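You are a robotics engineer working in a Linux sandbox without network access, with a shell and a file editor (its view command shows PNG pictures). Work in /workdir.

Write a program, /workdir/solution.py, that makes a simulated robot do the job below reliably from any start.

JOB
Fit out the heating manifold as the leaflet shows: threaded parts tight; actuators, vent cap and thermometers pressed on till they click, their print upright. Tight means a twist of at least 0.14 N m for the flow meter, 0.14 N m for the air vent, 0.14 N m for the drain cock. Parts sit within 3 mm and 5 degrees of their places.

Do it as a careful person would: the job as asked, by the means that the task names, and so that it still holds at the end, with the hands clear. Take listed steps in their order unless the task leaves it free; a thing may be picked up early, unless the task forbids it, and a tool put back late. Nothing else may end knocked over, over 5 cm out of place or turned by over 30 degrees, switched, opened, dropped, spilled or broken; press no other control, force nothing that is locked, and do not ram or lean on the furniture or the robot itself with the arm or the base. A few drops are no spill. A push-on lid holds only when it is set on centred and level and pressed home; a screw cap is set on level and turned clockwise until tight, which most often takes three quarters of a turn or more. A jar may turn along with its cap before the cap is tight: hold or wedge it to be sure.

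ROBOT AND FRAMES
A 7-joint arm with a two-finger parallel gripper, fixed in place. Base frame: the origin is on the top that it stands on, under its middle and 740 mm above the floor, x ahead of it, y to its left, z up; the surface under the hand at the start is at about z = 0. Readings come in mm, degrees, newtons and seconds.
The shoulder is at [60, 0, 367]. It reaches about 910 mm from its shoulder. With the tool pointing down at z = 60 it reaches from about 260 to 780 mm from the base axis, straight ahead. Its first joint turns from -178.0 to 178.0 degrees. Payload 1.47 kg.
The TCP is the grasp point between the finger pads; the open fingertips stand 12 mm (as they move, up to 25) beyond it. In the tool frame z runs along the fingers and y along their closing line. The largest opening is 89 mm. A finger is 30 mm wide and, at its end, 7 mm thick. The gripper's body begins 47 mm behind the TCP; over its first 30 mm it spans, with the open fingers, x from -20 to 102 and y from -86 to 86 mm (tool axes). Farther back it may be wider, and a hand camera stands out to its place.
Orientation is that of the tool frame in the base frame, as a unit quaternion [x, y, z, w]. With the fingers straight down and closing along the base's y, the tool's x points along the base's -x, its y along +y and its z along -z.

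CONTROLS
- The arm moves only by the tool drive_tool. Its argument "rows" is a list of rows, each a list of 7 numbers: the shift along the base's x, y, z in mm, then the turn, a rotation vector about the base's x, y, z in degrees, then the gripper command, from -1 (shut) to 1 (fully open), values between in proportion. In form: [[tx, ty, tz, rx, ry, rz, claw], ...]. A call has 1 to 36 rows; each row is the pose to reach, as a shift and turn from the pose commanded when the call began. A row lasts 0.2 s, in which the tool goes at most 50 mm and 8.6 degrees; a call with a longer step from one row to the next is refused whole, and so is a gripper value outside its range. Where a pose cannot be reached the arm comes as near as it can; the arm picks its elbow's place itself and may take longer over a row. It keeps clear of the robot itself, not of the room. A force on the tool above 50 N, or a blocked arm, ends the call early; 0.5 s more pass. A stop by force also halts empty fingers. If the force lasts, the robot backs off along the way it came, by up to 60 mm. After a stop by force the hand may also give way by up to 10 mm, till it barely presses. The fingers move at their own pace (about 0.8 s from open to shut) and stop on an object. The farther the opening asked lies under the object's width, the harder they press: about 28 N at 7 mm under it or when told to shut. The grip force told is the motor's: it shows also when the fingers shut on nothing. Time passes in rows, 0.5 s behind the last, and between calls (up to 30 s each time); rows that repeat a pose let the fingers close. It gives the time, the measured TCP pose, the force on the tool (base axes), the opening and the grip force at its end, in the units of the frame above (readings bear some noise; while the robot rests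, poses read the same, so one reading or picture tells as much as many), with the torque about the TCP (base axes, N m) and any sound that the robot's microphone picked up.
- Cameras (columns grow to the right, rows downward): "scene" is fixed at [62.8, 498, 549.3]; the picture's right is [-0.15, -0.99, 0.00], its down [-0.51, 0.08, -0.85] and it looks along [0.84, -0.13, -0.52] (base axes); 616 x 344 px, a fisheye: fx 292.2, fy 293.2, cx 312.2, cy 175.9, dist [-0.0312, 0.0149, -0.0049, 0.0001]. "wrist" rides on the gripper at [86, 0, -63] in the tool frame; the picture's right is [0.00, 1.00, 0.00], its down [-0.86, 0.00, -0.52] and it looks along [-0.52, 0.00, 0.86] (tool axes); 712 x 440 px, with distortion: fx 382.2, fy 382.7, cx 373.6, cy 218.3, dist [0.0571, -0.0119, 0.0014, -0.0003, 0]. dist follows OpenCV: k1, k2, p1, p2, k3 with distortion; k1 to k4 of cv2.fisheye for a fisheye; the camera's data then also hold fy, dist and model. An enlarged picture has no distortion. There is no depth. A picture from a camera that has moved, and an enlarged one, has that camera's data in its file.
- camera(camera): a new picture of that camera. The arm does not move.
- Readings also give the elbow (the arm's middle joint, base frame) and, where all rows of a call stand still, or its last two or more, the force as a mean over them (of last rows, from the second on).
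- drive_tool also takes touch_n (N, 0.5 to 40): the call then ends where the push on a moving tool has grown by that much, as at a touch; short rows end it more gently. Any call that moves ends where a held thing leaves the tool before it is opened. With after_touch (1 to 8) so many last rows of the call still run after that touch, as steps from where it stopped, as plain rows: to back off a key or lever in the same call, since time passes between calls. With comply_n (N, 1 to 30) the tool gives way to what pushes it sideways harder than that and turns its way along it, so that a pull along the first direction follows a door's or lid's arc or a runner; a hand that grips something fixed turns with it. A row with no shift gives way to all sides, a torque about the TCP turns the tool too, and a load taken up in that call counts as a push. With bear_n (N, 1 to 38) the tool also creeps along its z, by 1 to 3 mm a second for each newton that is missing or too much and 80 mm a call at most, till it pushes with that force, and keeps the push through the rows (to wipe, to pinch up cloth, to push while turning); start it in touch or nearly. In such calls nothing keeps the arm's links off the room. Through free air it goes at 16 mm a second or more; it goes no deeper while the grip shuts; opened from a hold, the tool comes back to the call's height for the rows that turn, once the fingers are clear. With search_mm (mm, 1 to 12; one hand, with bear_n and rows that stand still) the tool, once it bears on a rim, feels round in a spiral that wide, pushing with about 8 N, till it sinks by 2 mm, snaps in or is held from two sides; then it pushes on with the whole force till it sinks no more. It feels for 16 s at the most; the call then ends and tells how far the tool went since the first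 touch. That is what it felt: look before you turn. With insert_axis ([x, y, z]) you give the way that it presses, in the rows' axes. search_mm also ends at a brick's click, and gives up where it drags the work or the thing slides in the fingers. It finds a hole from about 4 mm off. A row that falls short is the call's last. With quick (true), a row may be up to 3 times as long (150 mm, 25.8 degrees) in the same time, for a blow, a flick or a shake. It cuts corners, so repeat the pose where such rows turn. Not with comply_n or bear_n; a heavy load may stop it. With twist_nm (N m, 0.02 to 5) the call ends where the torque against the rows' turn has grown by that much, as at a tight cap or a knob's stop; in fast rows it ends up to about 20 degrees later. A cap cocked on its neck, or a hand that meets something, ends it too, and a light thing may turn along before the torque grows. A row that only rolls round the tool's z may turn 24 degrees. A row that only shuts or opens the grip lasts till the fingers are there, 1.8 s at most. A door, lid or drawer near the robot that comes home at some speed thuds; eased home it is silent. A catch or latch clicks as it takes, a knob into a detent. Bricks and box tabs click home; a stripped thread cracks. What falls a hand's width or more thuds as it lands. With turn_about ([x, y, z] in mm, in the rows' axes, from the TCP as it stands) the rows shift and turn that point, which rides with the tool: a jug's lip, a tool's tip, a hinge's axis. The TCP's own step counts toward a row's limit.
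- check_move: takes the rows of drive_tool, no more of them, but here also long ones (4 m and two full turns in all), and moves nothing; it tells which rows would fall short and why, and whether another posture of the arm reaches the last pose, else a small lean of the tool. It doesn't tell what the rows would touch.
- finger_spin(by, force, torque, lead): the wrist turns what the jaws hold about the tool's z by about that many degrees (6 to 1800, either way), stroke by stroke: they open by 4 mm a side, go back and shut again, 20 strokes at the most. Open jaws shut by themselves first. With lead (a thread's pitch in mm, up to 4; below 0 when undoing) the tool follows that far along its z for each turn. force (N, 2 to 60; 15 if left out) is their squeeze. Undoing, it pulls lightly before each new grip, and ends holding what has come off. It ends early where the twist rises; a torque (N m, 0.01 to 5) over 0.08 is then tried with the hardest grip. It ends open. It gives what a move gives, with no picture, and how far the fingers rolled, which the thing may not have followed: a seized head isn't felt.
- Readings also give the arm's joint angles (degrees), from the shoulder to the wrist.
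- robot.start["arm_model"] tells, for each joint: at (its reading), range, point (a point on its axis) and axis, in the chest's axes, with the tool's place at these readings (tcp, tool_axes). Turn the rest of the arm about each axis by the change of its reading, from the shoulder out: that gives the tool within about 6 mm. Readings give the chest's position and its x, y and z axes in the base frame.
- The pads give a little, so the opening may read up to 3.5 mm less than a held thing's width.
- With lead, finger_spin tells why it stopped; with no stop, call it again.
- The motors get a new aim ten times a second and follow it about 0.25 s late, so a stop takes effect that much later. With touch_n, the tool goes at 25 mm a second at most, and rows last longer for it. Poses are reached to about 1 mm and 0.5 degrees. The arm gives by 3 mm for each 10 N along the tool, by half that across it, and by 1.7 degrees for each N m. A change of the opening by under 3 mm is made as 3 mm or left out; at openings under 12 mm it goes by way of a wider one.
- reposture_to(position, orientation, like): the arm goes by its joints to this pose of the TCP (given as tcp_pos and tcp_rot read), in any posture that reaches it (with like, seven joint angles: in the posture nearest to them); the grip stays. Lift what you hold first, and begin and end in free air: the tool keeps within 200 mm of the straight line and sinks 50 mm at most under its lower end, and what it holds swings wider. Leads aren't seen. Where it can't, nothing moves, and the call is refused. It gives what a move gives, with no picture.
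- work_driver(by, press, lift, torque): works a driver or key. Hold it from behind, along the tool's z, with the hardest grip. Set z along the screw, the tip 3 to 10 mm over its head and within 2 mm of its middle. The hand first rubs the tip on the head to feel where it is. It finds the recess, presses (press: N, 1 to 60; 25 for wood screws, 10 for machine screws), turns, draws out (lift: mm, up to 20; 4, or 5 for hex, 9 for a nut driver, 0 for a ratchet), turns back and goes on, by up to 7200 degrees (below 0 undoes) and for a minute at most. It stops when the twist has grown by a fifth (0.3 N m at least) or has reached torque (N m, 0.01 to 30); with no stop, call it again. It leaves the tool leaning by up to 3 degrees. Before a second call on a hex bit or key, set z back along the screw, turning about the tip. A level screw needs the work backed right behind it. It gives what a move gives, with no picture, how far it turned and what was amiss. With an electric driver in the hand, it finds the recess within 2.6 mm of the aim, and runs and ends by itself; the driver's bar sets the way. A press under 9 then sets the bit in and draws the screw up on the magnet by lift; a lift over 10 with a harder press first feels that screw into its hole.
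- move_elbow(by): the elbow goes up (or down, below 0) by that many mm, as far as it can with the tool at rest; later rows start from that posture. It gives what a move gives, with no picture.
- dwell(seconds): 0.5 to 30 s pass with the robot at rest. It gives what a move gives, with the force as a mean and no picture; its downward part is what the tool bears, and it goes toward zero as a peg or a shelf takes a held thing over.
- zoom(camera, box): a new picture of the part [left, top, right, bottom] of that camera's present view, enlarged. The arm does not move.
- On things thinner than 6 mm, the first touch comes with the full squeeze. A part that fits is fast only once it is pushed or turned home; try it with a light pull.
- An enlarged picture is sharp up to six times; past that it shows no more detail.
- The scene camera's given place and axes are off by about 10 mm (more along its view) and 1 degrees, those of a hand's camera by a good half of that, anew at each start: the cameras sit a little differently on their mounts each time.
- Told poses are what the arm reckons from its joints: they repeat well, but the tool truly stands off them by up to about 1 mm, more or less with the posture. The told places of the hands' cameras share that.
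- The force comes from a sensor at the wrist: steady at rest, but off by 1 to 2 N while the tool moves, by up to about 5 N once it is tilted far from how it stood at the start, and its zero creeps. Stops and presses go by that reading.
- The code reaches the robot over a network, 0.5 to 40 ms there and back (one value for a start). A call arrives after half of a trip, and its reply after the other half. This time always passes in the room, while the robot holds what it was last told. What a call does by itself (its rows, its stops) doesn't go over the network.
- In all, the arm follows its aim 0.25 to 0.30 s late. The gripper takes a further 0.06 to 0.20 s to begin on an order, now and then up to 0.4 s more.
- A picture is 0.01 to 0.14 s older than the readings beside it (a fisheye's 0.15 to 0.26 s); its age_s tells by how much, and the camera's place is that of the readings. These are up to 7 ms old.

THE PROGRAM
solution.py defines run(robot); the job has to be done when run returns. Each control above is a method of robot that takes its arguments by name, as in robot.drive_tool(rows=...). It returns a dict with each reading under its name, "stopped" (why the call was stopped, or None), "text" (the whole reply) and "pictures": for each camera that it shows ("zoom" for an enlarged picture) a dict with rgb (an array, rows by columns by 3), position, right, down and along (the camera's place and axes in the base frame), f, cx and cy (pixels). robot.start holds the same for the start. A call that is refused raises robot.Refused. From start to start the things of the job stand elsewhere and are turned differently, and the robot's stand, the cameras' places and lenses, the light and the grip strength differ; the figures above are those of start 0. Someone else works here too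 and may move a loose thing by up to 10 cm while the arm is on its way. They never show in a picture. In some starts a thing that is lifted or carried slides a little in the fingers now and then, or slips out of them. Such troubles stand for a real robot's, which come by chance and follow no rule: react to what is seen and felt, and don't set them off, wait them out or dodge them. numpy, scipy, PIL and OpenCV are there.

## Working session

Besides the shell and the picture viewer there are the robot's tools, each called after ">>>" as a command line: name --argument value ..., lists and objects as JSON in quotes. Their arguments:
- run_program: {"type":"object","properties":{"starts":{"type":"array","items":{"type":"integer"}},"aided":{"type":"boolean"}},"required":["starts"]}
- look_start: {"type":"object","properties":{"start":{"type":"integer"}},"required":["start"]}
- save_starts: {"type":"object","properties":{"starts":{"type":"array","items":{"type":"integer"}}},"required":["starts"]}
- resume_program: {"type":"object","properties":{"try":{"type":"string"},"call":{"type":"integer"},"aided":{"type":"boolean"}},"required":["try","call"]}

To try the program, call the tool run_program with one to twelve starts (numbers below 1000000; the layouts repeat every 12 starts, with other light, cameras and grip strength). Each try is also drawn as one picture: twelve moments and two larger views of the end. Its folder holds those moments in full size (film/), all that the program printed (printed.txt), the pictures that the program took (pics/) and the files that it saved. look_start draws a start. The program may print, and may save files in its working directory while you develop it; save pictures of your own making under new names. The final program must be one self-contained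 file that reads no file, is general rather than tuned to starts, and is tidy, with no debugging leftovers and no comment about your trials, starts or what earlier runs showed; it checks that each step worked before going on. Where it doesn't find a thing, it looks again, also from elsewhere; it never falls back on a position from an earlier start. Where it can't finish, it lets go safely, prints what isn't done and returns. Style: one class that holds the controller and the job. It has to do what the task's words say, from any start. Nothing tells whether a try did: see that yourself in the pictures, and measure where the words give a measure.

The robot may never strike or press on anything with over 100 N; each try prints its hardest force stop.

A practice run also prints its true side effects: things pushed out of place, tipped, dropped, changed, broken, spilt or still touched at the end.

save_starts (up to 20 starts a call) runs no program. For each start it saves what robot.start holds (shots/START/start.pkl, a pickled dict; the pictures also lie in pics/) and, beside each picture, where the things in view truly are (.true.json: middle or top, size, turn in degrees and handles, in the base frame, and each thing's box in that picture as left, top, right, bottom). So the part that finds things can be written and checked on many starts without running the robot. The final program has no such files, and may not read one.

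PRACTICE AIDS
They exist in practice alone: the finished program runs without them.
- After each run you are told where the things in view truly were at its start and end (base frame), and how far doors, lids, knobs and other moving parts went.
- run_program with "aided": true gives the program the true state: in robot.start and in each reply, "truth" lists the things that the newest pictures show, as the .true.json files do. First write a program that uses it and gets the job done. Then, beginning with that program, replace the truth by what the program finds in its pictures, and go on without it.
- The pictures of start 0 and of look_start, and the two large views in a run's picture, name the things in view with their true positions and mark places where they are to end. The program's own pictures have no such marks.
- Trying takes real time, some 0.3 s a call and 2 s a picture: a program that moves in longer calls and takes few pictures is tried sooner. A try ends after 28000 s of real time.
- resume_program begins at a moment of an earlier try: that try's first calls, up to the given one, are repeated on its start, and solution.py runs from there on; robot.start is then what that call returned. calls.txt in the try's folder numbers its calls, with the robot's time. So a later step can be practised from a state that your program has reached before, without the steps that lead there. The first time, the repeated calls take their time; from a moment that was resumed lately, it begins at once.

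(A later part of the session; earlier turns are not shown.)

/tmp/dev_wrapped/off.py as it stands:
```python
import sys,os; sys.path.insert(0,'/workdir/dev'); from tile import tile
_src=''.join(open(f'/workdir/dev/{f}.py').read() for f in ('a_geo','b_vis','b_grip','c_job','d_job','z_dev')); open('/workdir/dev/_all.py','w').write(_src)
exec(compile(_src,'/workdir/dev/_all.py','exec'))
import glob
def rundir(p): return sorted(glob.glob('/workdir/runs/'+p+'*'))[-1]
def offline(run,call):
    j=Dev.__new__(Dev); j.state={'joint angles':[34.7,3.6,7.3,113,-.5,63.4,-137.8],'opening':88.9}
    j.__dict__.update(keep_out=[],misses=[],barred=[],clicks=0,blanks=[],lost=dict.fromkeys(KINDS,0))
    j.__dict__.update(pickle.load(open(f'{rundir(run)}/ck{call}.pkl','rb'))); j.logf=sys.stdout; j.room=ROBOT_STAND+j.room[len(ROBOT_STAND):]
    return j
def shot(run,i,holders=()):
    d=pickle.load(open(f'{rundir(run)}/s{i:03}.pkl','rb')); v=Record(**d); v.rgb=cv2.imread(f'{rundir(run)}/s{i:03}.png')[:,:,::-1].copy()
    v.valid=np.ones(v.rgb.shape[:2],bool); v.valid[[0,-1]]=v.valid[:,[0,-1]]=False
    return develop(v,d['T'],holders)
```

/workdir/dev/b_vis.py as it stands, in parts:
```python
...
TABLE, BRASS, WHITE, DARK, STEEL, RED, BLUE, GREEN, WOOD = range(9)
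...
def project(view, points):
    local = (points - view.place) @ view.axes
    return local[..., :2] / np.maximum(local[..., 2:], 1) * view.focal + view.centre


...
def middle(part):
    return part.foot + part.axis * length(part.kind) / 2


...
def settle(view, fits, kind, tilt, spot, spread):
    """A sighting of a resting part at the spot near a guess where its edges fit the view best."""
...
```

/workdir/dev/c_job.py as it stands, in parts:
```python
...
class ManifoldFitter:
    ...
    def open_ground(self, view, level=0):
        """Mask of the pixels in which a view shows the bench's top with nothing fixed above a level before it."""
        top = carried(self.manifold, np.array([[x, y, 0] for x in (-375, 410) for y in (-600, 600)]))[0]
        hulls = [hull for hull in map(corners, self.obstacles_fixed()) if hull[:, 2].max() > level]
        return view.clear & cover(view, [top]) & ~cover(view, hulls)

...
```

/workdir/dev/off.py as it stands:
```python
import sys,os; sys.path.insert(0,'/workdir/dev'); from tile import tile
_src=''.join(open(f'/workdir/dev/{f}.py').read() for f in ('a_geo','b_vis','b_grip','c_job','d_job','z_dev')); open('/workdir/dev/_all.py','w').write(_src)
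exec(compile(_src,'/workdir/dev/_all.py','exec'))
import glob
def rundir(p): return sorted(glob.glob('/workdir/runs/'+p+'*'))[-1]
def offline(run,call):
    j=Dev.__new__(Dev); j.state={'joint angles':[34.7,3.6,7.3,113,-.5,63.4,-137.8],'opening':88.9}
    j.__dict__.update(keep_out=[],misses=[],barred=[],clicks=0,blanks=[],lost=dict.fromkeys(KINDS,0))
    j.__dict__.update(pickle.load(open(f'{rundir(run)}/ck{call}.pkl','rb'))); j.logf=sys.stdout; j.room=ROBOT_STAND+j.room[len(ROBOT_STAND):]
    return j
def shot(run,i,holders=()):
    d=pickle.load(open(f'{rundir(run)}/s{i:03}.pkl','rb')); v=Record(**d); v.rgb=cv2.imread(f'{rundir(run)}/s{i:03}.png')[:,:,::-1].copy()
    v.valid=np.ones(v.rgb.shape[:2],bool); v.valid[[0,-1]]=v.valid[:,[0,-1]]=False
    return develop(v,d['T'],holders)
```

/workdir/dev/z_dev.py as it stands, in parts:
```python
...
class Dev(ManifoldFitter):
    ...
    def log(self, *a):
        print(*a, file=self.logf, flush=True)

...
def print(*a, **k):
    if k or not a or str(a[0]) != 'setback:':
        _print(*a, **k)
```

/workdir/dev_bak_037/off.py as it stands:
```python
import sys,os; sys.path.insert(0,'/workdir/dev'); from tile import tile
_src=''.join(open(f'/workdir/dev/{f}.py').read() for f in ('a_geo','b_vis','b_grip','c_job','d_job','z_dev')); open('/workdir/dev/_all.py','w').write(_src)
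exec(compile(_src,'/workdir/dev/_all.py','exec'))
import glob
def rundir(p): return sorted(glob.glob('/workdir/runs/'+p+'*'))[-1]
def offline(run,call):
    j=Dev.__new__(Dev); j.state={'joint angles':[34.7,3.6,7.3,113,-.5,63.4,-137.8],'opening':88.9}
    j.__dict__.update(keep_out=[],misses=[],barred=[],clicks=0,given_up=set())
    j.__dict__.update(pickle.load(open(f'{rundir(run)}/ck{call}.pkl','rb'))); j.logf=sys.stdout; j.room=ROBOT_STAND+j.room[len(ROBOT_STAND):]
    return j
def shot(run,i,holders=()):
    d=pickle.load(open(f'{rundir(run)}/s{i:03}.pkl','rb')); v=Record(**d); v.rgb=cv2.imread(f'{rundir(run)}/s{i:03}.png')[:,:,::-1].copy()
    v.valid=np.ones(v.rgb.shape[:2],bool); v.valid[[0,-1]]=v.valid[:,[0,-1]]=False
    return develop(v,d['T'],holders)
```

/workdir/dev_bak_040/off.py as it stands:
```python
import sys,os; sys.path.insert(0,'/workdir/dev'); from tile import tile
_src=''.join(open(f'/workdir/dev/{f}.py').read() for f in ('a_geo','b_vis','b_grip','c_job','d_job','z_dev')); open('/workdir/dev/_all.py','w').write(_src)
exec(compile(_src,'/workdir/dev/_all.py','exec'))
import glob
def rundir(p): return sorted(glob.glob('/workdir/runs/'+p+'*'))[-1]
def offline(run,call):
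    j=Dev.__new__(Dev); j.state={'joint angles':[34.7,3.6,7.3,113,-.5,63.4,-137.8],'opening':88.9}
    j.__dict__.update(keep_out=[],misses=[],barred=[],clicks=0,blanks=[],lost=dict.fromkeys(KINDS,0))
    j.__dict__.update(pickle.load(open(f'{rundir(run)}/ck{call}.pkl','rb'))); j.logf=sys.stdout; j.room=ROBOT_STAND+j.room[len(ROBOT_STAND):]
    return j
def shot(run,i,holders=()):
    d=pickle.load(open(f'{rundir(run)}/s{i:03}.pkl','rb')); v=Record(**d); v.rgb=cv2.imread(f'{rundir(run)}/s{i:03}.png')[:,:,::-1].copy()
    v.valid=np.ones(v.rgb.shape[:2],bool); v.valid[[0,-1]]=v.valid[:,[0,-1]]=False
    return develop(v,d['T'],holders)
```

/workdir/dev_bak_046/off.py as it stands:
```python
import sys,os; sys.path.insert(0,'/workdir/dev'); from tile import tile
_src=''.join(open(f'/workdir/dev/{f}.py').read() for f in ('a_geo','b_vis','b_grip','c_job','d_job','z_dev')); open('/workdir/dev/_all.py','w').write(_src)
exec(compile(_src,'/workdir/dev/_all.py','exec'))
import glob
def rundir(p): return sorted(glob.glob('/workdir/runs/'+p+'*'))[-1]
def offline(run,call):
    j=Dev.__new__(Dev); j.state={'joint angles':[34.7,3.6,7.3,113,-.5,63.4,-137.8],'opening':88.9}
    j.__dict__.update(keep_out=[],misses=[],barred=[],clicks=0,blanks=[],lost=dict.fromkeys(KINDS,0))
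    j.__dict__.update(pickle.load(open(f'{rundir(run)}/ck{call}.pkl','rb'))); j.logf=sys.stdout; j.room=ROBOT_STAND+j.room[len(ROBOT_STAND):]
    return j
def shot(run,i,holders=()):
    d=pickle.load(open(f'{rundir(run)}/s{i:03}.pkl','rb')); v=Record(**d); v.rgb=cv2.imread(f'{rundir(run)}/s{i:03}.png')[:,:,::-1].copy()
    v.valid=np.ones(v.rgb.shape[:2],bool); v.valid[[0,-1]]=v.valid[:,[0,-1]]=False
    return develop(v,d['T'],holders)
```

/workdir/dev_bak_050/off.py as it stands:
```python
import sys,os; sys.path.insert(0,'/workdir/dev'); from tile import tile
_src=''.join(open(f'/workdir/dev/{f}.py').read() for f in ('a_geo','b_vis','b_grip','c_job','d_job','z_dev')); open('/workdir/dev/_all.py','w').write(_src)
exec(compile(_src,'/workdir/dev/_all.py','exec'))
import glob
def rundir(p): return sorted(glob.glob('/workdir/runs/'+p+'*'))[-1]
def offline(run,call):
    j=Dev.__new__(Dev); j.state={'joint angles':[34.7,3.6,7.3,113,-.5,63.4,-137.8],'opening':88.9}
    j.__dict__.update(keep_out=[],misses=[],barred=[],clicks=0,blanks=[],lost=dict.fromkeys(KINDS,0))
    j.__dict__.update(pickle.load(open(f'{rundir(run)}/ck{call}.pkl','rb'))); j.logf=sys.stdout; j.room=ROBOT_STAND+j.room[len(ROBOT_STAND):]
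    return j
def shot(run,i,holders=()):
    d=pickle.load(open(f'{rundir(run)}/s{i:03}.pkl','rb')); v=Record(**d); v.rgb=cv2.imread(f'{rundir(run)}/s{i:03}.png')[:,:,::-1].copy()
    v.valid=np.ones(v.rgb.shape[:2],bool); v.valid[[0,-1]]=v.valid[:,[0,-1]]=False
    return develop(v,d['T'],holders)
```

```bash
cd /workdir; grep -B3 "SEEN None" runs/052*/log.txt | grep shot | tr '\n' ' '; cat > dev/t.py <<'E'
exec(open('/workdir/dev/off.py').read())
import re
L=open(rundir('052')+'/log.txt').read()
ids=[int(x) for x in re.findall(r'shot (\d+)\n(?:   TRUE.*\n)?   SEEN None',L)]
j=offline('052',637); ims=[]
for i in ids[:2]+[ids[0]-2,ids[0]-4]:
    v=shot('052',i,j.holders); fits=v.fits*j.open_ground(v)
    a=settle(v,fits,'vent cap',0,np.array([529.,373.5,0]),3)
    print(i,middle(a),'outline %.2f match %.2f shown %.2f apart %.2f'%(a.outline,a.match,a.shown,a.apart),v.T)
    x,y=project(v,middle(a)).astype(int); r=60
    c=lambda im:cv2.resize(im[max(0,y-r):y+r,x-r:x+r],(300,300),interpolation=cv2.INTER_NEAREST)
    ims.append(np.vstack([c(v.rgb),c(np.dstack([fits[DARK],fits[TABLE],fits[WHITE]]).astype(np.float32)*127+128).astype(np.uint8)]))
    print('  cap px',v.rgb[y-3:y+3,x-3:x+3].mean((0,1)),'table px',v.rgb[y-3:y+3,x+30:x+36].mean((0,1)))
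cv2.imwrite('/workdir/v/a.png',np.hstack(ims)[:,:,::-1])
E
OMP_NUM_THREADS=1 python3 dev/t.py
```

```text
653 shot 38 671 shot 48 695 shot 61 949 shot 172 967 shot 182 991 shot 195 1245 shot 298 1263 shot 308 38 [527.9 373.3   7. ] outline 0.27 match 0.26 shown 1.00 apart -0.94 [125.  92.  66.]
  cap px [26.2 21.  15.6] table px [44.1 27.5 14.8]
48 [528.1 373.4   7. ] outline 0.27 match 0.26 shown 1.00 apart -0.96 [125.  92.  66.]
  cap px [25.2 19.4 14.9] table px [43.4 26.2 12.7]
36 [528.3 374.8   7. ] outline 0.69 match 0.40 shown 1.00 apart 0.72 [125.  92.  66.]
  cap px [34.1 28.  24.6] table px [90.5 66.7 48.2]
34 [530. 373.   7.] outline 0.64 match 0.23 shown 1.00 apart 0.47 [125.  92.  66.]
  cap px [28.9 23.2 18.2] table px [75.3 53.  35.5]
```

View /workdir/v/a.png

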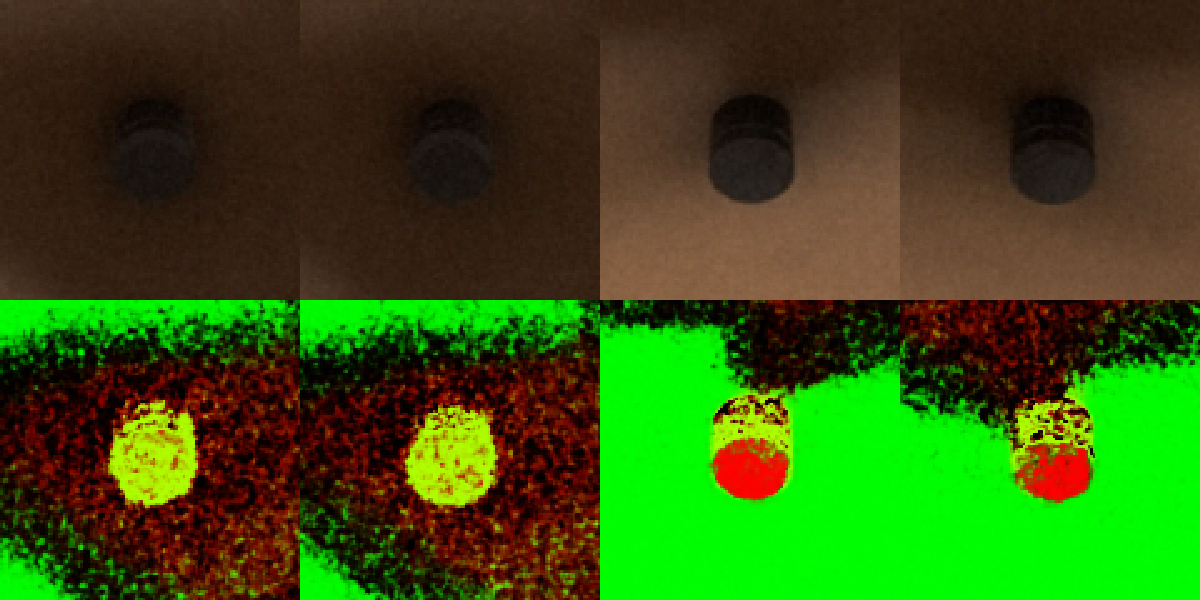

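```bash
cd /workdir; tail -3 runs/051_start113/calls.txt | cut -c1-250; grep -n "touch_n=5\|'touch_n': 5\|touch_n.: 5" runs/051_start113/calls.txt | tail -22 | cut -c1-170; ls runs/051_start113/pics | tail -3
```

```text
1775 2836.1 s drive_tool
1776 2836.1 s zoom
1777 2840.1 s drive_tool
995_wrist.png
999_wrist.json
999_wrist.png
```

```bash
cd /workdir; ls; wc -l dev/*.py; cat final m rs
```

```text
ck29.pkl
dev
dev_bak_031
dev_bak_037
dev_bak_040
dev_bak_046
dev_bak_050
ev
final
final_v1.py
final_v2.py
final_v3.py
lg
m
mk.sh
mont.py
pics
rs
runs
shots
solution.py
start0
tr
v
  2418 dev/_all.py
   225 dev/a_geo.py
   158 dev/b_grip.py
   702 dev/b_vis.py
    49 dev/base.py
   537 dev/c_job.py
    28 dev/cal1.py
    30 dev/cal2.py
    17 dev/cal3.py
    22 dev/cal4.py
    14 dev/carry.py
   663 dev/d_job.py
    12 dev/data.py
    19 dev/drift.py
     8 dev/drops.py
    22 dev/e1.py
    31 dev/e10.py
    20 dev/e11.py
    25 dev/e12.py
     8 dev/e13.py
    43 dev/e14.py
    31 dev/e15.py
    13 dev/e2.py
    93 dev/e3.py
    81 dev/e3h.py
     7 dev/e4.py
     4 dev/e5.py
    26 dev/e7.py
    47 dev/e8.py
    42 dev/e9.py
    15 dev/holds.py
    20 dev/ins.py
    45 dev/kin.py
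    11 dev/mkcarry.py
    16 dev/mos.py
    14 dev/off.py
    99 dev/plan.py
    31 dev/prof.py
     7 dev/pv.py
     4 dev/sh.py
    14 dev/t.py
     6 dev/t2.py
     9 dev/t3.py
    18 dev/t4.py
    21 dev/t5.py
    34 dev/t6.py
    18 dev/t7.py
    17 dev/t8.py
    10 dev/t9.py
    13 dev/tile.py
    31 dev/vt.py
    24 dev/wrap.py
     4 dev/y_run.py
   133 dev/z_dev.py
  6009 total
#!/bin/bash
cd /workdir; ./mk.sh dev/a_geo.py dev/b_vis.py dev/b_grip.py dev/c_job.py dev/d_job.py dev/y_run.py; python3 -c "import solution"
#!/bin/bash
cd /workdir; ./mk.sh dev/a_geo.py dev/b_vis.py dev/b_grip.py dev/c_job.py dev/d_job.py dev/z_dev.py dev/$1.py; python3 -c "import solution"
#!/bin/bash
# rs RUNDIR CALL : build a dev solution that resumes the job from a checkpoint
cat > /workdir/dev/e6.py <<P


def run(robot):
    j = Dev(robot, resume=('$(basename $(ls -d /workdir/runs/$1* | tail -1))', $2))
    ${3:-pass}
    j.assemble()
    j.report()
P
/workdir/m e6
```

```bash
cd /workdir; cat dev/d_job.py
```

```text
    def locate(self, part, view):
        """The present sighting of a loose part in a close view, or None."""
        if part.stray:
            now = sighting(view, view.fits * self.open_ground(view, 17), part.kind, part.foot, part.axis)
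            if now.shown < 0.4 or now.match > -0.2:
                return part
        self.forget(part)
        fits = view.fits * self.note_parts(view)
        again = settle(view, fits, part.kind, part.tilt, np.r_[middle(part)[:2], bearing(part.axis)], 3)
        again.trust, again.examined = part.trust, part.examined
        rivals = [other for other in self.loose if overlap(other, again) and not part.examined]
        if (again.outline + 0.25 * np.clip(again.match, 0, 0.6) > 0.42
                and all(other.outline < again.outline - 0.08 for other in rivals)):
            self.loose = [other for other in self.loose if not overlap(other, again)] + [again]
        return next((other for other in self.loose if other.kind == part.kind and overlap(other, part)), None)

    def forget(self, part):
        self.loose = [other for other in self.loose if other is not part]
        self.fitted = [other for other in self.fitted if other is not part]

    # ------------------------------------------------------------ planning

    def pick_options(self, part, candidates):
        """The grasps with room for the hand on its way in and for the part on its way out, the best first.

        As a last resort a pinched part may snag on its way out and swivel free between the fingers.
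        """
        solids, options = self.obstacles(but=part), []
        for grasp in candidates:
            width = grasp.hold.width
            gaps = {extra: sweep_gap(solids, hand_spheres(width + extra), grasp.rot, grasp.pos, grasp.back)
                    for extra in (12, 6)}
            extra = 12 if gaps[12] > 3 else 6
            if gaps[extra] < 0.8:
                continue
            closed, ways_out = hand_spheres(width), []
            loaded = np.vstack([closed, held_spheres(grasp.hold)])
            for aside in [0 * Z] + [heading(way) * far for far in (8, 16) for way in range(0, 360, 45)]:
                start = grasp.pos + aside + 2 * Z
                gap, up = max(((sweep_gap(solids, loaded, grasp.rot, start, way, 6), way)
                               for way in (Z * HOVER, grasp.back)),
                              key=lambda item: item[0])
                if gap > (2 if aside.any() else -1.5 * part.stray):
                    ways_out = [(0, gap, aside, up)]
                    break
                if grasp.hold.lean is None and sweep_gap(solids, closed, grasp.rot, start, up) > 1:
                    ways_out.append((100, gap, aside, up))
            if ways_out:
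                grasp.snag, gap, aside, up = max(ways_out, key=lambda way_out: way_out[1])
                up = up * next((share for share in (0.35, 0.6) if not grasp.snag and not part.stray
                                and sweep_gap(solids, loaded, grasp.rot,
                                              grasp.pos + aside + share * up, 0 * Z, 20) > 16), 1)
                grasp.opening, grasp.out, grasp.ways = width + extra, [aside + 2 * Z, up], [grasp.back, aside + up]
                grasp.cost += 5 * max(0, 8 - gaps[12]) + 3 * (6 - gap) + np.linalg.norm(aside) + grasp.snag
                options.append(grasp)
        return sorted(options, key=lambda grasp: grasp.cost)

    def place_options(self, hold, target, but):
        """Ways to bring a held part down to one of a target's poses and let go of it, the best first.

        A plan for a part that is not yet in the hand keeps a little more room.  A part that is merely pinched, or
        held from below, may have to be let go just above the table.
        """
        solids, closed, options = self.obstacles(but), hand_spheres(hold.width), []
        awkward = hold.lean is None or hold.lean > 110
        for frame, foot in target.poses:
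            rot = frame @ hold.rot
            drop = max(0, 1 - lowest(closed, rot, foot + frame @ hold.pos))
            pos = foot + frame @ hold.pos + Z * drop
            if rot[2, 2] < -0.1 and drop < (12 if awkward else 0.5) and off_table(hold.width + 10, rot, pos):
                ways, others = [Z * target.rise, -rot[:, 2] * 50], beside(solids, foot)
                for opening in (hold.width + 10, hold.width + 6):
                    gap = min(sweep_gap(others, closed, rot, pos, ways[0]),
                              sweep_gap(others, hand_spheres(opening), rot, pos, ways[1]))
                    if gap > 4 or gap < -0.5:
                        break
                if gap > (1.5 if but is None else 2.3):
                    cost = 5 * (hold.width + 10 - opening + max(0, 10 - gap) + drop)
                    options.append(Record(frame=frame, foot=foot, rot=rot, pos=pos, ways=ways, opening=opening,
                                          cost=cost))
        return sorted(options, key=lambda option: option.cost)

    def best_reachable(self, options, opening, but=None, most=10, loaded_at=None):
        """The option that is cheapest with the arm's posture counted in, or None."""
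        solids, hand, found = self.obstacles(but), hand_spheres(opening), []
        for option in options:
            reached = len(found) < most and self.reach(option.pos, option.rot, option.ways, solids, hand, loaded_at)
            if reached:
                option.total, option.postures = option.cost + reached[0], reached[1]
                found.append(option)
        return min(found, key=lambda option: option.total, default=None)

    def plan_place(self, hold, target, loaded_at, but=None):
        return self.best_reachable(self.place_options(hold, target, but), hold.width + 10, but, 24, loaded_at)

    def plan_pick(self, part, options, target=None):
        """The best of a part's grasps, or None; with a target, the best one that also lets it be put there."""
        families, plans = {}, []
        for grasp in options:
            key = id(grasp) if grasp.hold.lean is None else (grasp.hold.lean, grasp.hold.flip)
            families.setdefault(key, []).append(grasp)
        for key, alike in families.items():
            grasp = self.best_reachable(alike, alike[0].opening, part)
            if grasp is None:
                continue
            place = self.plan_place(grasp.hold, target, grasp.postures[2], part) if target else Record(total=0)
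            if place:
                grasp.total += place.total + 60 * self.misses_at(part)
                plans.append(grasp)
                if key == (0, 0) and grasp.cost < 15:
                    break
        return min(plans, key=lambda grasp: grasp.total, default=None)

    def port_target(self, step):
        fit = FITS[step.kind]
        foot = self.port(step.port) + Z * fit.home
        return Record(poses=[(frame, foot) for frame, _ in part_frames(Z)], rise=fit.clear + 14 - fit.home)

    def table_targets(self, kind, near, but=None, tilts=None):
        """Ways to rest a part on free spots of the table from which it is easy to take, the most useful first."""
        cells = carried(self.manifold, np.mgrid[-280:300:30, -500:501:30, 25:26].reshape(3, -1).T)[0]
        room = clearance(self.obstacles(but), cells[:, None], np.zeros(1), 130)
        reach = np.linalg.norm((cells - SHOULDER)[:, :2], axis=1)
        cost = 0.15 * np.linalg.norm(cells - near, axis=1) + 0.5 * np.abs(reach - 450) - 2 * room
        spots = []
        for cell in cells[np.argsort(cost)][room[np.argsort(cost)] > 50]:
            if len(spots) < 3 and all(np.linalg.norm(cell - spot) > 100 for spot in spots):
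                spots.append(cell)
        for tilt in tilts or (KINDS[kind].rests[:1] if FITS[kind].finish == 'screw' else (0, 90)):
            for spot in spots:
                ways = bearing(SHOULDER - spot) + np.array([0, 40, -40, 80, -80] if tilt else [0])
                rests = zip(*resting(kind, tilt, np.array([[*spot[:2], way] for way in ways])))
                poses = [(frame, foot) for foot, axis in rests for frame, _ in part_frames(axis)]
                yield Record(poses=poses, rise=45, tilt=tilt)

    # ------------------------------------------------------------ taking and placing

    def holding(self):
        return self.held is not None and abs(self.state['opening'] - self.held.width) < min(4, 0.6 * self.held.width)

    def within_drive(self, grasp, part):
        """Whether the arm can drive into a grasp and out of it from its present posture."""
        poses = [(grasp.pos + shift, grasp.rot) for shift in (0.8 * grasp.back, 0 * Z, grasp.ways[1])]
        way = [self.joints]
        for pose in poses:
            way.append(follow(way[-1], *pose))
            if way[-1] is None:
                return False
        gaps = arm_clearance(self.surroundings(part), np.array(way[1:]), hand_spheres(grasp.opening))
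        return gaps.min() > 3 and self.can_drive(poses)

    def find_again(self, part, view):
        seen = self.locate(part, view)
        if seen is None:
            self.misses.append((part.kind, middle(part)))
            raise Trouble(f'the {part.kind} is not where it was')
        return seen

    def approach(self, part, plan):
        """Takes the hand to just before a grasp and gives the part's last sighting.

        A glancing view only tells whether the part is still there; its place then comes from a view from above.
        """
        self.ready_fingers(plan.opening)
        eye = plan.pos + plan.back + plan.rot @ self.mount[:3]
        hidden, glancing = not self.in_sight(middle(part), eye), angle(eye - middle(part), Z) > 50
        above = self.look_at(middle(part), 190, (0, 12, 25)) if hidden or glancing else None
        part = self.find_again(part, above) if above else part
        if not self.travel(plan.postures[1]):
            raise Trouble(f'there is no free way to the {part.kind}')
        seen = part if above and hidden else self.find_again(part, self.snap())
        if above and np.linalg.norm(middle(seen) - middle(part)) < 10:
            seen.foot, seen.axis, seen.tilt = part.foot, part.axis, part.tilt
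        return seen

    def take(self, part, plan):
        """Picks up a loose part."""
        seen = self.approach(part, plan)
        self.misses.append((part.kind, middle(part)))
        seen.examined = False
        if plan.hold.lean is None:
            candidates = pinches(seen, self.obstacles(but=seen), plan.setting)
        else:
            candidates = (grasp for grasp in grasps(seen, [plan.hold.lean]) if grasp.hold.flip == plan.hold.flip)
        options = self.pick_options(seen, (grasp for grasp in candidates if np.linalg.norm(grasp.pos - plan.pos) < 18
                                           and np.linalg.norm(turn_between(grasp.rot, plan.rot)) < 25))
        options.sort(key=lambda grasp: grasp.cost + np.linalg.norm(turn_between(grasp.rot, plan.rot)))
        grasp = next((grasp for grasp in options if self.within_drive(grasp, seen)), None)
        if grasp is None:
            raise Trouble(f'the {part.kind} needs another grasp')
        self.opening = grasp.opening
        self.drive(grasp.pos + 0.8 * grasp.back, grasp.rot)
        self.drive(grasp.pos, grasp.rot, step=5, touch_n=5)
        short = (self.pos - grasp.pos) @ grasp.rot * [1, 0, 1]
        if np.linalg.norm(short) < 4:
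            self.set_fingers(0)
            self.held = grasp.hold
            self.held.pos, self.held.tilt = self.held.pos + self.held.rot @ short, seen.tilt
            if plan.hold.lean is None and self.state['opening'] > 2:
                self.held.width = round(self.state['opening'])
        if not self.holding():
            self.let_go(grasp.opening, grasp.back)
            raise Trouble(f'the fingers did not get round the {part.kind}')
        self.misses.pop()
        self.forget(seen)
        for leg in grasp.out:
            if self.nudge(leg, step=15, **({'touch_n': 18} if grasp.hold.lean is None else {}))['stopped']:
                self.let_go(grasp.opening, grasp.back)
                raise Trouble(f'the {part.kind} is caught on something')
        self.expect_hold()

    def expect_hold(self):
        if self.held is not None and not self.holding():
            raise Trouble(f'the {self.held.kind} slipped out of the fingers')

    def let_go(self, opening, way):
        self.held = None
        self.set_fingers(opening)
        self.nudge(way, step=15)

    def bring_over(self, target):
        """Carries the held part to above a target; gives the way of placing it, or None."""
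        for _ in range(5):
            place = self.plan_place(self.held, target, self.joints)
            if place is None:
                break
            poses = [(place.pos + shift, place.rot) for shift in (-4 * Z, place.ways[1])]
            if self.travel(place.postures[1]) and self.can_drive(poses):
                self.drive(place.pos + place.ways[0], place.rot)
                return place
        return None

    def put_down(self, targets):
        """Sets the held part down on the table: at one of the targets, or else tilted as it was found."""
        for target in chain(targets, self.table_targets(self.held.kind, self.pos * [1, 1, 0], tilts=[self.held.tilt])):
            place = self.bring_over(target)
            if place is not None:
                self.drive(place.pos - 6 * Z, place.rot, step=3, touch_n=2.5)
                self.loose.append(loose_part(self.held.kind, place.foot, place.frame[:, 2], target.tilt))
                return self.let_go(place.opening, place.ways[1])
        raise Trouble(f'there is no room to put the {self.held.kind} down')

    def move_aside(self, part):
        """Moves a loose part to where it is easier to take; tells whether there was a way."""
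        for tilts in (None, [part.tilt]):
            candidates = pinches(part, self.obstacles(but=part)) if tilts else grasps(part, ALL_LEANS)
            options = self.pick_options(part, candidates)
            for target in self.table_targets(part.kind, part.foot, part, tilts) if options else ():
                plan = self.plan_pick(part, options, target)
                if plan is not None:
                    self.take(part, plan)
                    self.put_down([] if tilts else [target, *self.table_targets(part.kind, part.foot)])
                    return True
        return False

    def drag(self, part):
        """Draws a part that cannot be gripped into the open with the fingertips; tells whether there was a way."""
        part = self.locate(part, self.look_at(middle(part), 190, (0, 12, 25)) or self.snap())
        if part is None:
            return True
        solids, hand, points, options = self.obstacles(but=part), hand_spheres(0), surface(part), []
        ways = [heading(way) * far for far in (16, 32, 60, 90) for way in self.manifold[2] + np.arange(0, 360, 30)]
        dots = np.c_[points, np.zeros(len(points))][::9]
        ways = [(way, clearance(solids, (middle(part) * [1, 1, 0] + way + 38 * Z)[None, None], np.zeros(1), 45)[0])
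< truncated lines 265-363 >
...in tried)
                         and self.boxed_in(part)), None)
            if part is None:
                break
            if not self.move_aside(part) and not self.drag(part):
                tried.append(part.foot)

    # ------------------------------------------------------------ fitting

    def captive(self):
        """Whether the held part is stopped on both sides when it is moved along the fingers' closing line."""
        start, side, stops = self.pos, unit(self.rot[:, 1] * [1, 1, 0]), []
        for way in (side, -side):
            if self.drive(start + 4.5 * way, step=1, touch_n=4)['stopped']:
                stops.append(self.pos)
        self.drive(np.mean(stops, 0) if len(stops) == 2 else start)
        return len(stops) == 2 and self.holding()

    def set_in(self, step):
        """Starts the held part in its port and lets go.

        As the part may have slid in the fingers, the port is felt for all round; a spot at which the part is held
        but seems too high is the port if the part stands higher still on both sides of it.
        """
        fit = FITS[step.kind]
        place = self.bring_over(self.port_target(step))
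        if place is None:
            raise Trouble(f'the {step.kind} cannot be fitted in this grasp')
        rim, across = place.pos[2] + fit.rim - fit.home, unit(np.cross(place.rot[:, 1], Z))
        spots, depths, caught = list(PROBES), {}, []
        while spots:
            spot = spots.pop(0)
            pos = place.pos + spot[0] * across + spot[1] * np.cross(Z, across)
            if depths:
                self.drive(pos + place.ways[0], place.rot, step=3, touch_n=8)
            self.drive(pos - 6 * Z, place.rot, step=3, touch_n=3)
            if self.holding():
                self.push(fit.start, rim - 6)
            depth = rim - self.pos[2]
            step.sure = self.holding() and self.captive() and np.linalg.norm((self.pos - pos)[:2]) < 3
            if not self.holding() or step.sure and (depth > fit.sinks or spot in depths):
                break
            if self.drive(pos + place.ways[0], place.rot, step=3, touch_n=5)['stopped']:
                break
            caught += [spot] * bool(step.sure and spot not in depths)
            depths[spot] = depth
            best = max(caught, key=depths.get, default=None)
            if best and {1, -1} <= {np.sign(other[0] - best[0]) for other in depths
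                                    if depths[other] < depths[best] - 2}:
                spots, caught = [best] + spots, []
        else:
            raise Trouble(f'the {step.kind} did not go in')
        if step.sure and step.kind == 'valve insert':
            depth = rim - self.push(25, rim - 9)
        depth = 3.5 if fit.finish == 'screw' else np.clip(depth, 0, fit.rim - fit.home)
        self.stands_in(step, self.port(step.port) + Z * (fit.rim - depth))
        self.let_go(place.opening, place.ways[1])

    def stands_in(self, step, foot):
        step.part = Record(kind=step.kind, foot=foot, axis=Z)
        self.fitted.append(step.part)

    def stances(self, foot, holds, opening, sweeps):
        """Poses of the hand at a fitted part, each with the clockwise turn that it has room for, the best first."""
        solids, hand = beside(self.obstacles(), foot), hand_spheres(opening)

        @lru_cache(maxsize=None)
        def stop(rank, yaw):
            pos, rot = foot + turn(Z * yaw) @ holds[rank].pos, turn(Z * yaw) @ holds[rank].rot
            return pos, rot, sweep_gap(solids, hand, rot, pos, Z * 45)

        for rank, sweep in sorted(product(range(len(holds)), sweeps), key=lambda pair: pair[0] + 240 / (pair[1] or 1)):
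            hold, found = holds[rank], []
            for yaw in range(0, 360, 15):
                stops = [stop(rank, (yaw - by) % 360) for by in range(0, sweep + 1, 15)]
                poses, gap = [(pos, rot) for pos, rot, _ in stops], min(gap for _, _, gap in stops)
                pos, rot = poses[0]
                for cost, q in self.best_postures(pos, rot, solids, hand)[:3] if gap > 2 else ():
                    way = [follow(q, *pose) if hold.lean else q + 15 * k * np.eye(7)[6] for k, pose in enumerate(poses)]
                    way.append(follow(q, pos + Z * 45, rot))
                    if (all(posture is not None for posture in way) and (hold.lean or not sweep or way[-2][6] < 145)
                            and self.arm_gaps(np.array(way), solids, hand).min() > 8):
                        found.append(Record(cost=cost + 5 * max(0, 10 - gap), above=way[-1], pos=pos, rot=rot,
                                            sweep=sweep, poses=poses))
            yield from sorted(found, key=lambda stance: stance.cost)[:3]

    def stand_over(self, foot, holds, opening, sweeps=(0,), sink=0):
        """Takes the hand to above a fitted part and gives the stance that it can take there."""
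        self.ready_fingers(opening)
        for stance in self.stances(foot, holds, opening, sweeps):
            if (self.arm_gaps(stance.above[None], self.obstacles(), self.hand())[0] > 0 and self.travel(stance.above)
                    and self.can_drive([(pos - Z * sink, rot) for pos, rot in stance.poses])):
                return stance
        raise Trouble('there is no room for the hand')

    def grip_fitted(self, step, pos, rot):
        """Closes the fingers from above round the part that stands in a port."""
        self.drive(pos, rot, step=5, touch_n=5)
        if abs(self.pos[2] - pos[2]) > 4:
            raise Trouble(f'the {step.kind} does not stand straight')
        self.set_fingers(0)
        if abs(self.state['opening'] - GRIPS[step.kind].width) > 4:
            raise Trouble(f'the fingers did not get round the {step.kind} in its port')

    def touch_top(self, step, leans=UPRIGHT_FIRST):
        """Sets the fingertips on a fitted part; gives the height that the tool has when the part is home."""
        fit, foot = FITS[step.kind], step.part.foot
        sink = foot[2] - self.port(step.port)[2] - fit.home + 8
        touches = [touch_of(fit.top, fit.straddle, *lean) for lean in leans]
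        stance = self.stand_over(foot, touches, fit.straddle, sink=sink)
        home = stance.pos[2] - foot[2] + self.port(step.port)[2] + fit.home
        self.drive(stance.pos * [1, 1, 0] + Z * (home - 6), stance.rot, step=4, touch_n=3)
        short = self.pos[2] - home
        if short < -4:
            self.forget(step.part)
            step.part = None
            raise Trouble(f'the {step.kind} is not in its port')
        foot[2] = self.port(step.port)[2] + fit.home + max(short, 0)
        if short > fit.rim - fit.home + 2:
            raise Trouble(f'the {step.kind} stands too high')
        return home

    def shortfall(self, step):
        """By how much a fitted part stands above its place, as the fingertips feel it."""
        short = -self.touch_top(step) + self.pos[2]
        self.nudge(Z * 40)
        return short

    def press_home(self, step):
        """Presses a part down with the fingertips until it clicks or, where it has no click, sits."""
        finish = FITS[step.kind].finish
        home = self.touch_top(step, SLANTED_FIRST if finish == 'dial' else UPRIGHT_FIRST)
        short = self.push(15 if step.kind == 'lock ring' and self.pos[2] < home + 1.2 else 45, home - 4) - home
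        seated = short < 1.5 and (self.clicks > step.clicks or finish == 'press')
        self.nudge(Z * 50)
        step.part.foot[2] = self.port(step.port)[2] + FITS[step.kind].home + max(short, 0)
        if not seated:
            raise Trouble(f'the {step.kind} did not go home')

    def twist_felt(self, pivot):
        """The twist that the part between the fingers bears when turned on gently, up to a little more than tight."""
        def twist():
            return self.state['torque'][2] + np.cross(self.pos - pivot, self.force)[2] / 1000

        rest = twist()
        self.set_fingers(0)
        for _ in range(14):
            self.orbit(pivot, -1)
            felt = twist() - rest
            if felt > 1.4 * TIGHT:
                break
        self.orbit(pivot, 0.5)
        return felt

    def stroke(self, foot, degrees, opening, sink=0, **options):
        """Grips a fitted part, turns it and lets go with no side load left; tells whether the turn was stopped."""
        rest = self.force
        self.set_fingers(0)
        stopped = self.orbit(foot, degrees, sink, **options)['stopped']
        load = (self.force - rest) * [1, 1, 0]
        if np.linalg.norm(load) > 4:
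            self.nudge(0.15 * load)
        self.set_fingers(opening)
        return stopped

    def screw_home(self, step):
        """Turns a threaded part until it is tight, and checks its twist and its height."""
        foot, home = step.part.foot, self.port(step.port)[2] + FITS[step.kind].home
        opening, tight = GRIPS[step.kind].width + 12, False
        stance = self.stand_over(foot, [hold_of(step.kind, *lean) for lean in UPRIGHT_FIRST], opening + 3, SWEEPS, 4)
        self.grip_fitted(step, stance.pos, stance.rot)
        for _ in range(1620 // stance.sweep):
            sink = min(THREAD_LEAD * stance.sweep / 360, foot[2] - home)
            stopped = self.stroke(foot, -stance.sweep, opening, sink, arc=4, twist_nm=1.2 * TIGHT)
            foot[2] -= sink
            stance.pos[2] -= sink
            self.drive(stance.pos, stance.rot, foot)
            if stopped:
                tight = self.twist_felt(foot) > 1.15 * TIGHT
                self.set_fingers(opening)
                if tight:
                    break
                self.drive(stance.pos, stance.rot, foot)
        self.nudge(Z * 50, step=15)
        if not tight:
            raise Trouble(f'the {step.kind} is not tight')
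        if self.shortfall(step) > 2:
            raise Trouble(f'the {step.kind} is jammed in its thread')

    def print_error(self, step):
        """By how much a fitted dial has to be turned anticlockwise for its print to stand upright."""
        centre = step.part.foot + Z * length(step.kind)
        for slant in (None, 45, 25, 55):
            if slant is None or self.look_at(centre, 160, (slant,)) is not None:
                up, clarity = read_dial(self.snap(centre, 55), centre)
                if clarity > 0.35:
                    return (self.manifold[2] - up + 180) % 360 - 180
        raise Trouble(f'the print of the {step.kind} cannot be read')

    def set_print(self, step):
        """Turns a fitted dial, stroke by stroke, until its print stands upright."""
        foot, opening = step.part.foot, GRIPS[step.kind].width + 10
        for _ in range(4):
            error = self.print_error(step)
            if abs(error) < 2:
                return
            stance = self.stand_over(foot, [hold_of(step.kind, *lean) for lean in UPRIGHT_FIRST], opening,
                                     [by for by in SWEEPS if by < abs(error) + 30])
            strokes = int(np.ceil(abs(error) / stance.sweep))
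            start = turn(-Z * max(error, 0) / strokes)
            pos, rot = foot + start @ (stance.pos - foot), start @ stance.rot
            for _ in range(strokes):
                self.drive(pos * [1, 1, 0] + Z * self.pos[2], rot, foot)
                self.grip_fitted(step, pos, rot)
                self.stroke(foot, error / strokes, opening)
            self.nudge(Z * 45, step=15)
        raise Trouble(f'the print of the {step.kind} does not stand upright')

    def fit(self, step):
        """Does what is left to do of a step."""
        if self.held is not None:
            raise Trouble(f'the hand is not rid of the {self.held.kind}')
        if step.part is None:
            self.fetch(step)
            step.clicks = self.clicks
            self.set_in(step)
        if not step.sure:
            self.shortfall(step)
        step.sure = False
        finish = FITS[step.kind].finish
        if finish == 'screw':
            return self.screw_home(step)
        if finish == 'dial':
            self.set_print(step)
        self.press_home(step)
        if finish == 'dial':
            self.set_print(step)

    # ------------------------------------------------------------ the whole job

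    def recover(self):
        """Gets the hand free and empty after something went wrong, and looks for what has gone astray."""
        self.call('dwell', seconds=1)
        near, self.barred = self.pos * [1, 1, 0], self.barred[-10:]
        if not self.holding():
            self.held = None
            if self.opening == 0 and self.state['opening'] > 4:
                self.set_fingers(self.state['opening'] + 10)
        if sweep_gap(self.surroundings(), self.hand(), self.rot, self.pos, 0 * Z, 20) < 15:
            self.nudge(45 * (Z if self.held else -self.rot[:, 2]), step=5, touch_n=20)
        if self.held is not None:
            self.put_down([] if self.held.lean is None else self.table_targets(self.held.kind, near))
        self.search(KINDS, near)

    def attempt(self, *actions):
        """Carries out actions until one of them fails; gives what went wrong, or None."""
        try:
            for action in actions:
                action()
        except (Trouble, self.robot.Refused, ArithmeticError, LookupError, ValueError) as trouble:
            print('setback:', trouble)
            return trouble
        return None

    def persist(self, action, attempts):
        """Tries an action, recovering after each failure; gives what went wrong last, or None."""
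        trouble = self.attempt(action)
        for _ in range(attempts - 1):
            if trouble is None or isinstance(trouble, Hopeless):
                break
            trouble = self.attempt(self.recover, action)
        if trouble is not None:
            self.attempt(self.recover)
        return trouble

    def withdraw(self):
        """Takes the empty hand up, clear of the work."""
        if self.held is not None:
            self.nudge(-Z * min(self.pos[2], 170), step=5, touch_n=3)
            self.let_go(self.state['opening'] + 12, -self.rot[:, 2] * 50)
        self.nudge(Z * 80, touch_n=10)

    def assemble(self):
        for k, step in enumerate(self.steps):
            if any(other.problem and other.port == step.port for other in self.steps[:k]):
                step.problem = 'the part under it is not fitted'
            elif step.problem:
                step.problem = self.persist(lambda: self.fit(step), 8)
        self.attempt(self.withdraw)

    def report(self):
        for step in self.steps:
            if step.problem:
                print(f'not done: {step.kind} at port {step.port}: {step.problem}')
        print(f'{sum(not step.problem for step in self.steps)} of {len(self.steps)} parts fitted and checked')

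    def work(self):
        if self.attempt(self.survey) is None:
            self.persist(self.make_room, 5)
            self.assemble()
        self.report()
```

```bash
cd /workdir; sed -n 255,370p dev/d_job.py
```

```text
    def drag(self, part):
        """Draws a part that cannot be gripped into the open with the fingertips; tells whether there was a way."""
        part = self.locate(part, self.look_at(middle(part), 190, (0, 12, 25)) or self.snap())
        if part is None:
            return True
        solids, hand, points, options = self.obstacles(but=part), hand_spheres(0), surface(part), []
        ways = [heading(way) * far for far in (16, 32, 60, 90) for way in self.manifold[2] + np.arange(0, 360, 30)]
        dots = np.c_[points, np.zeros(len(points))][::9]
        ways = [(way, clearance(solids, (middle(part) * [1, 1, 0] + way + 38 * Z)[None, None], np.zeros(1), 45)[0])
                for way in ways if sweep_gap(solids, dots, np.eye(3), 0.1 * way + Z, 0.9 * way) > 0]
        for yaw in self.manifold[2] + np.arange(0, 360, 30):
            rot = tool_down(yaw)
            for shift in np.mgrid[-24:25:6, -12:13:3, 0:1].reshape(3, -1).T:
                under = points[(np.abs((points - middle(part)) @ rot - shift)[:, :2] < (13, 6)).all(1)]
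                if len(under) < 20 or under[:, 2].max() < points[:, 2].max() - 8:
                    continue
                pos = (middle(part) + rot @ shift) * [1, 1, 0] + Z * (under[:, 2].max() + fingertip(0))
                gap = sweep_gap(solids, hand, rot, pos - 2 * Z, Z * HOVER, 4)
                for way, room in ways if gap > 1 else ():
                    cost = 0.05 * np.linalg.norm(way) + 0.3 * np.linalg.norm(shift) - room - 3 * gap
                    cost += points[:, 2].max() - under[:, 2].max() + 3 * self.misses_at(part) * self.random.random()
                    options.append(Record(pos=pos, rot=rot, ways=[Z * HOVER, way], cost=4 * cost))
        options = [option for option in sorted(options, key=lambda option: option.cost)[:300]
                   if sweep_gap(solids, hand, option.rot, option.pos, option.ways[1]) > 1]
        plan = self.best_reachable(options[:60], 0, part)
        if plan is not None:
            self.ready_fingers(0)
            if not self.travel(plan.postures[1]):
                raise Trouble(f'there is no free way to the {part.kind}')
            self.drive(plan.pos + Z * 40, plan.rot)
            self.drive(plan.pos - Z * 10, plan.rot, step=3, touch_n=3)
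            self.nudge(-1.2 * Z)
            self.nudge(plan.ways[1], step=2, touch_n=10)
            self.nudge(Z * HOVER, step=15, touch_n=15)
            self.forget(part)
            self.search([part.kind], middle(part) * [1, 1, 0])
        return plan is not None

    def orient(self, cap):
        """Finds out which way up a cap is; it is too small and plain for one view to tell."""
        views = [self.snap(middle(cap), 90) for side in (0, 90, 180, 270)
                 if self.look_at(middle(cap), 170, (40, 30, 50), side + np.array([0, 25, -25]))]
        centre, axis, fit = cap_pose(views, cap) if views else (None, None, 0)
        if fit > 0.25:
            cap.foot, cap.axis, cap.tilt = centre - axis * length(cap.kind) / 2, axis, round(angle(axis, Z))
            cap.examined = True

    def check_doubtful(self, kind):
        """Examines the parts of a kind that may be propped up on something, or that the fingers have missed twice."""
        for part in self.known(kind):
            touches = gap_to(self.obstacles(but=part), part) < 3
            if not part.examined and (touches or part.stray or self.misses_at(part) > 1):
                self.forget(part)
                if not self.examine(kind, part.foot + part.axis * KINDS[kind].mark[1]) and not part.stray:
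                    part.examined = True
                    self.loose.append(part)
        for cap in self.known(kind) if kind == 'vent cap' else ():
            self.orient(cap)

    def fetch(self, step):
        """Picks up a part for a step in a grasp that it can be fitted with."""
        for tries in range(6):
            self.check_doubtful(step.kind)
            if not self.known(step.kind):
                self.lost[step.kind] = 0
                self.search([step.kind], self.pos * [1, 1, 0])
                self.check_doubtful(step.kind)
            if not self.known(step.kind):
                self.misses = []
            if not self.known(step.kind):
                raise Hopeless(f'no {step.kind} was found')
            parts, target = self.known(step.kind), self.port_target(step)
            plans = [(part, self.plan_pick(part, self.pick_options(part, grasps(part, LEANS)), target))
                     for part in parts]
            plans = [(part, plan) for part, plan in plans if plan is not None]
            if plans:
                return self.take(*min(plans, key=lambda item: item[1].total))
            near = [other for other in self.loose
                    if 0 < min(np.linalg.norm(other.foot - part.foot) for part in parts) < 110]
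            moved = any(self.move_aside(part) for part in parts + near) or any(self.drag(part) for part in parts)
            if not moved and not self.barred:
                break
            if not moved or tries == 2:
                self.barred = []
        raise Hopeless(f'the hand cannot get at the {step.kind}')

    def ease(self, part):
        """The cost of the best grasp of a loose part."""
        plan = self.plan_pick(part, self.pick_options(part, grasps(part, ALL_LEANS)))
        return np.inf if plan is None else plan.cost

    def boxed_in(self, part):
        """Whether the hand could hardly get at a loose part any more once those before it are fitted."""
        last = max((k for k, step in enumerate(self.steps) if step.kind == part.kind), default=0)
        if np.linalg.norm(part.foot[:2] - self.manifold[:2]) > 300:
            return False
        now = self.ease(part)
        self.keep_out = [solid for step in self.steps[:last] for solid in part_solids(
            Record(kind=step.kind, foot=self.port(step.port) + Z * FITS[step.kind].home, axis=Z))]
        later = self.ease(part)
        self.keep_out = []
        return later >= max(45, now + 15)

    def make_room(self):
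        """Moves aside the parts that the work would box in."""
        tried = []
        for _ in STEPS:
            part = next((part for part in self.loose if all(np.linalg.norm(part.foot - foot) > 10 for foot in tried)
                         and self.boxed_in(part)), None)
            if part is None:
                break
            if not self.move_aside(part) and not self.drag(part):
                tried.append(part.foot)

    # ------------------------------------------------------------ fitting
```

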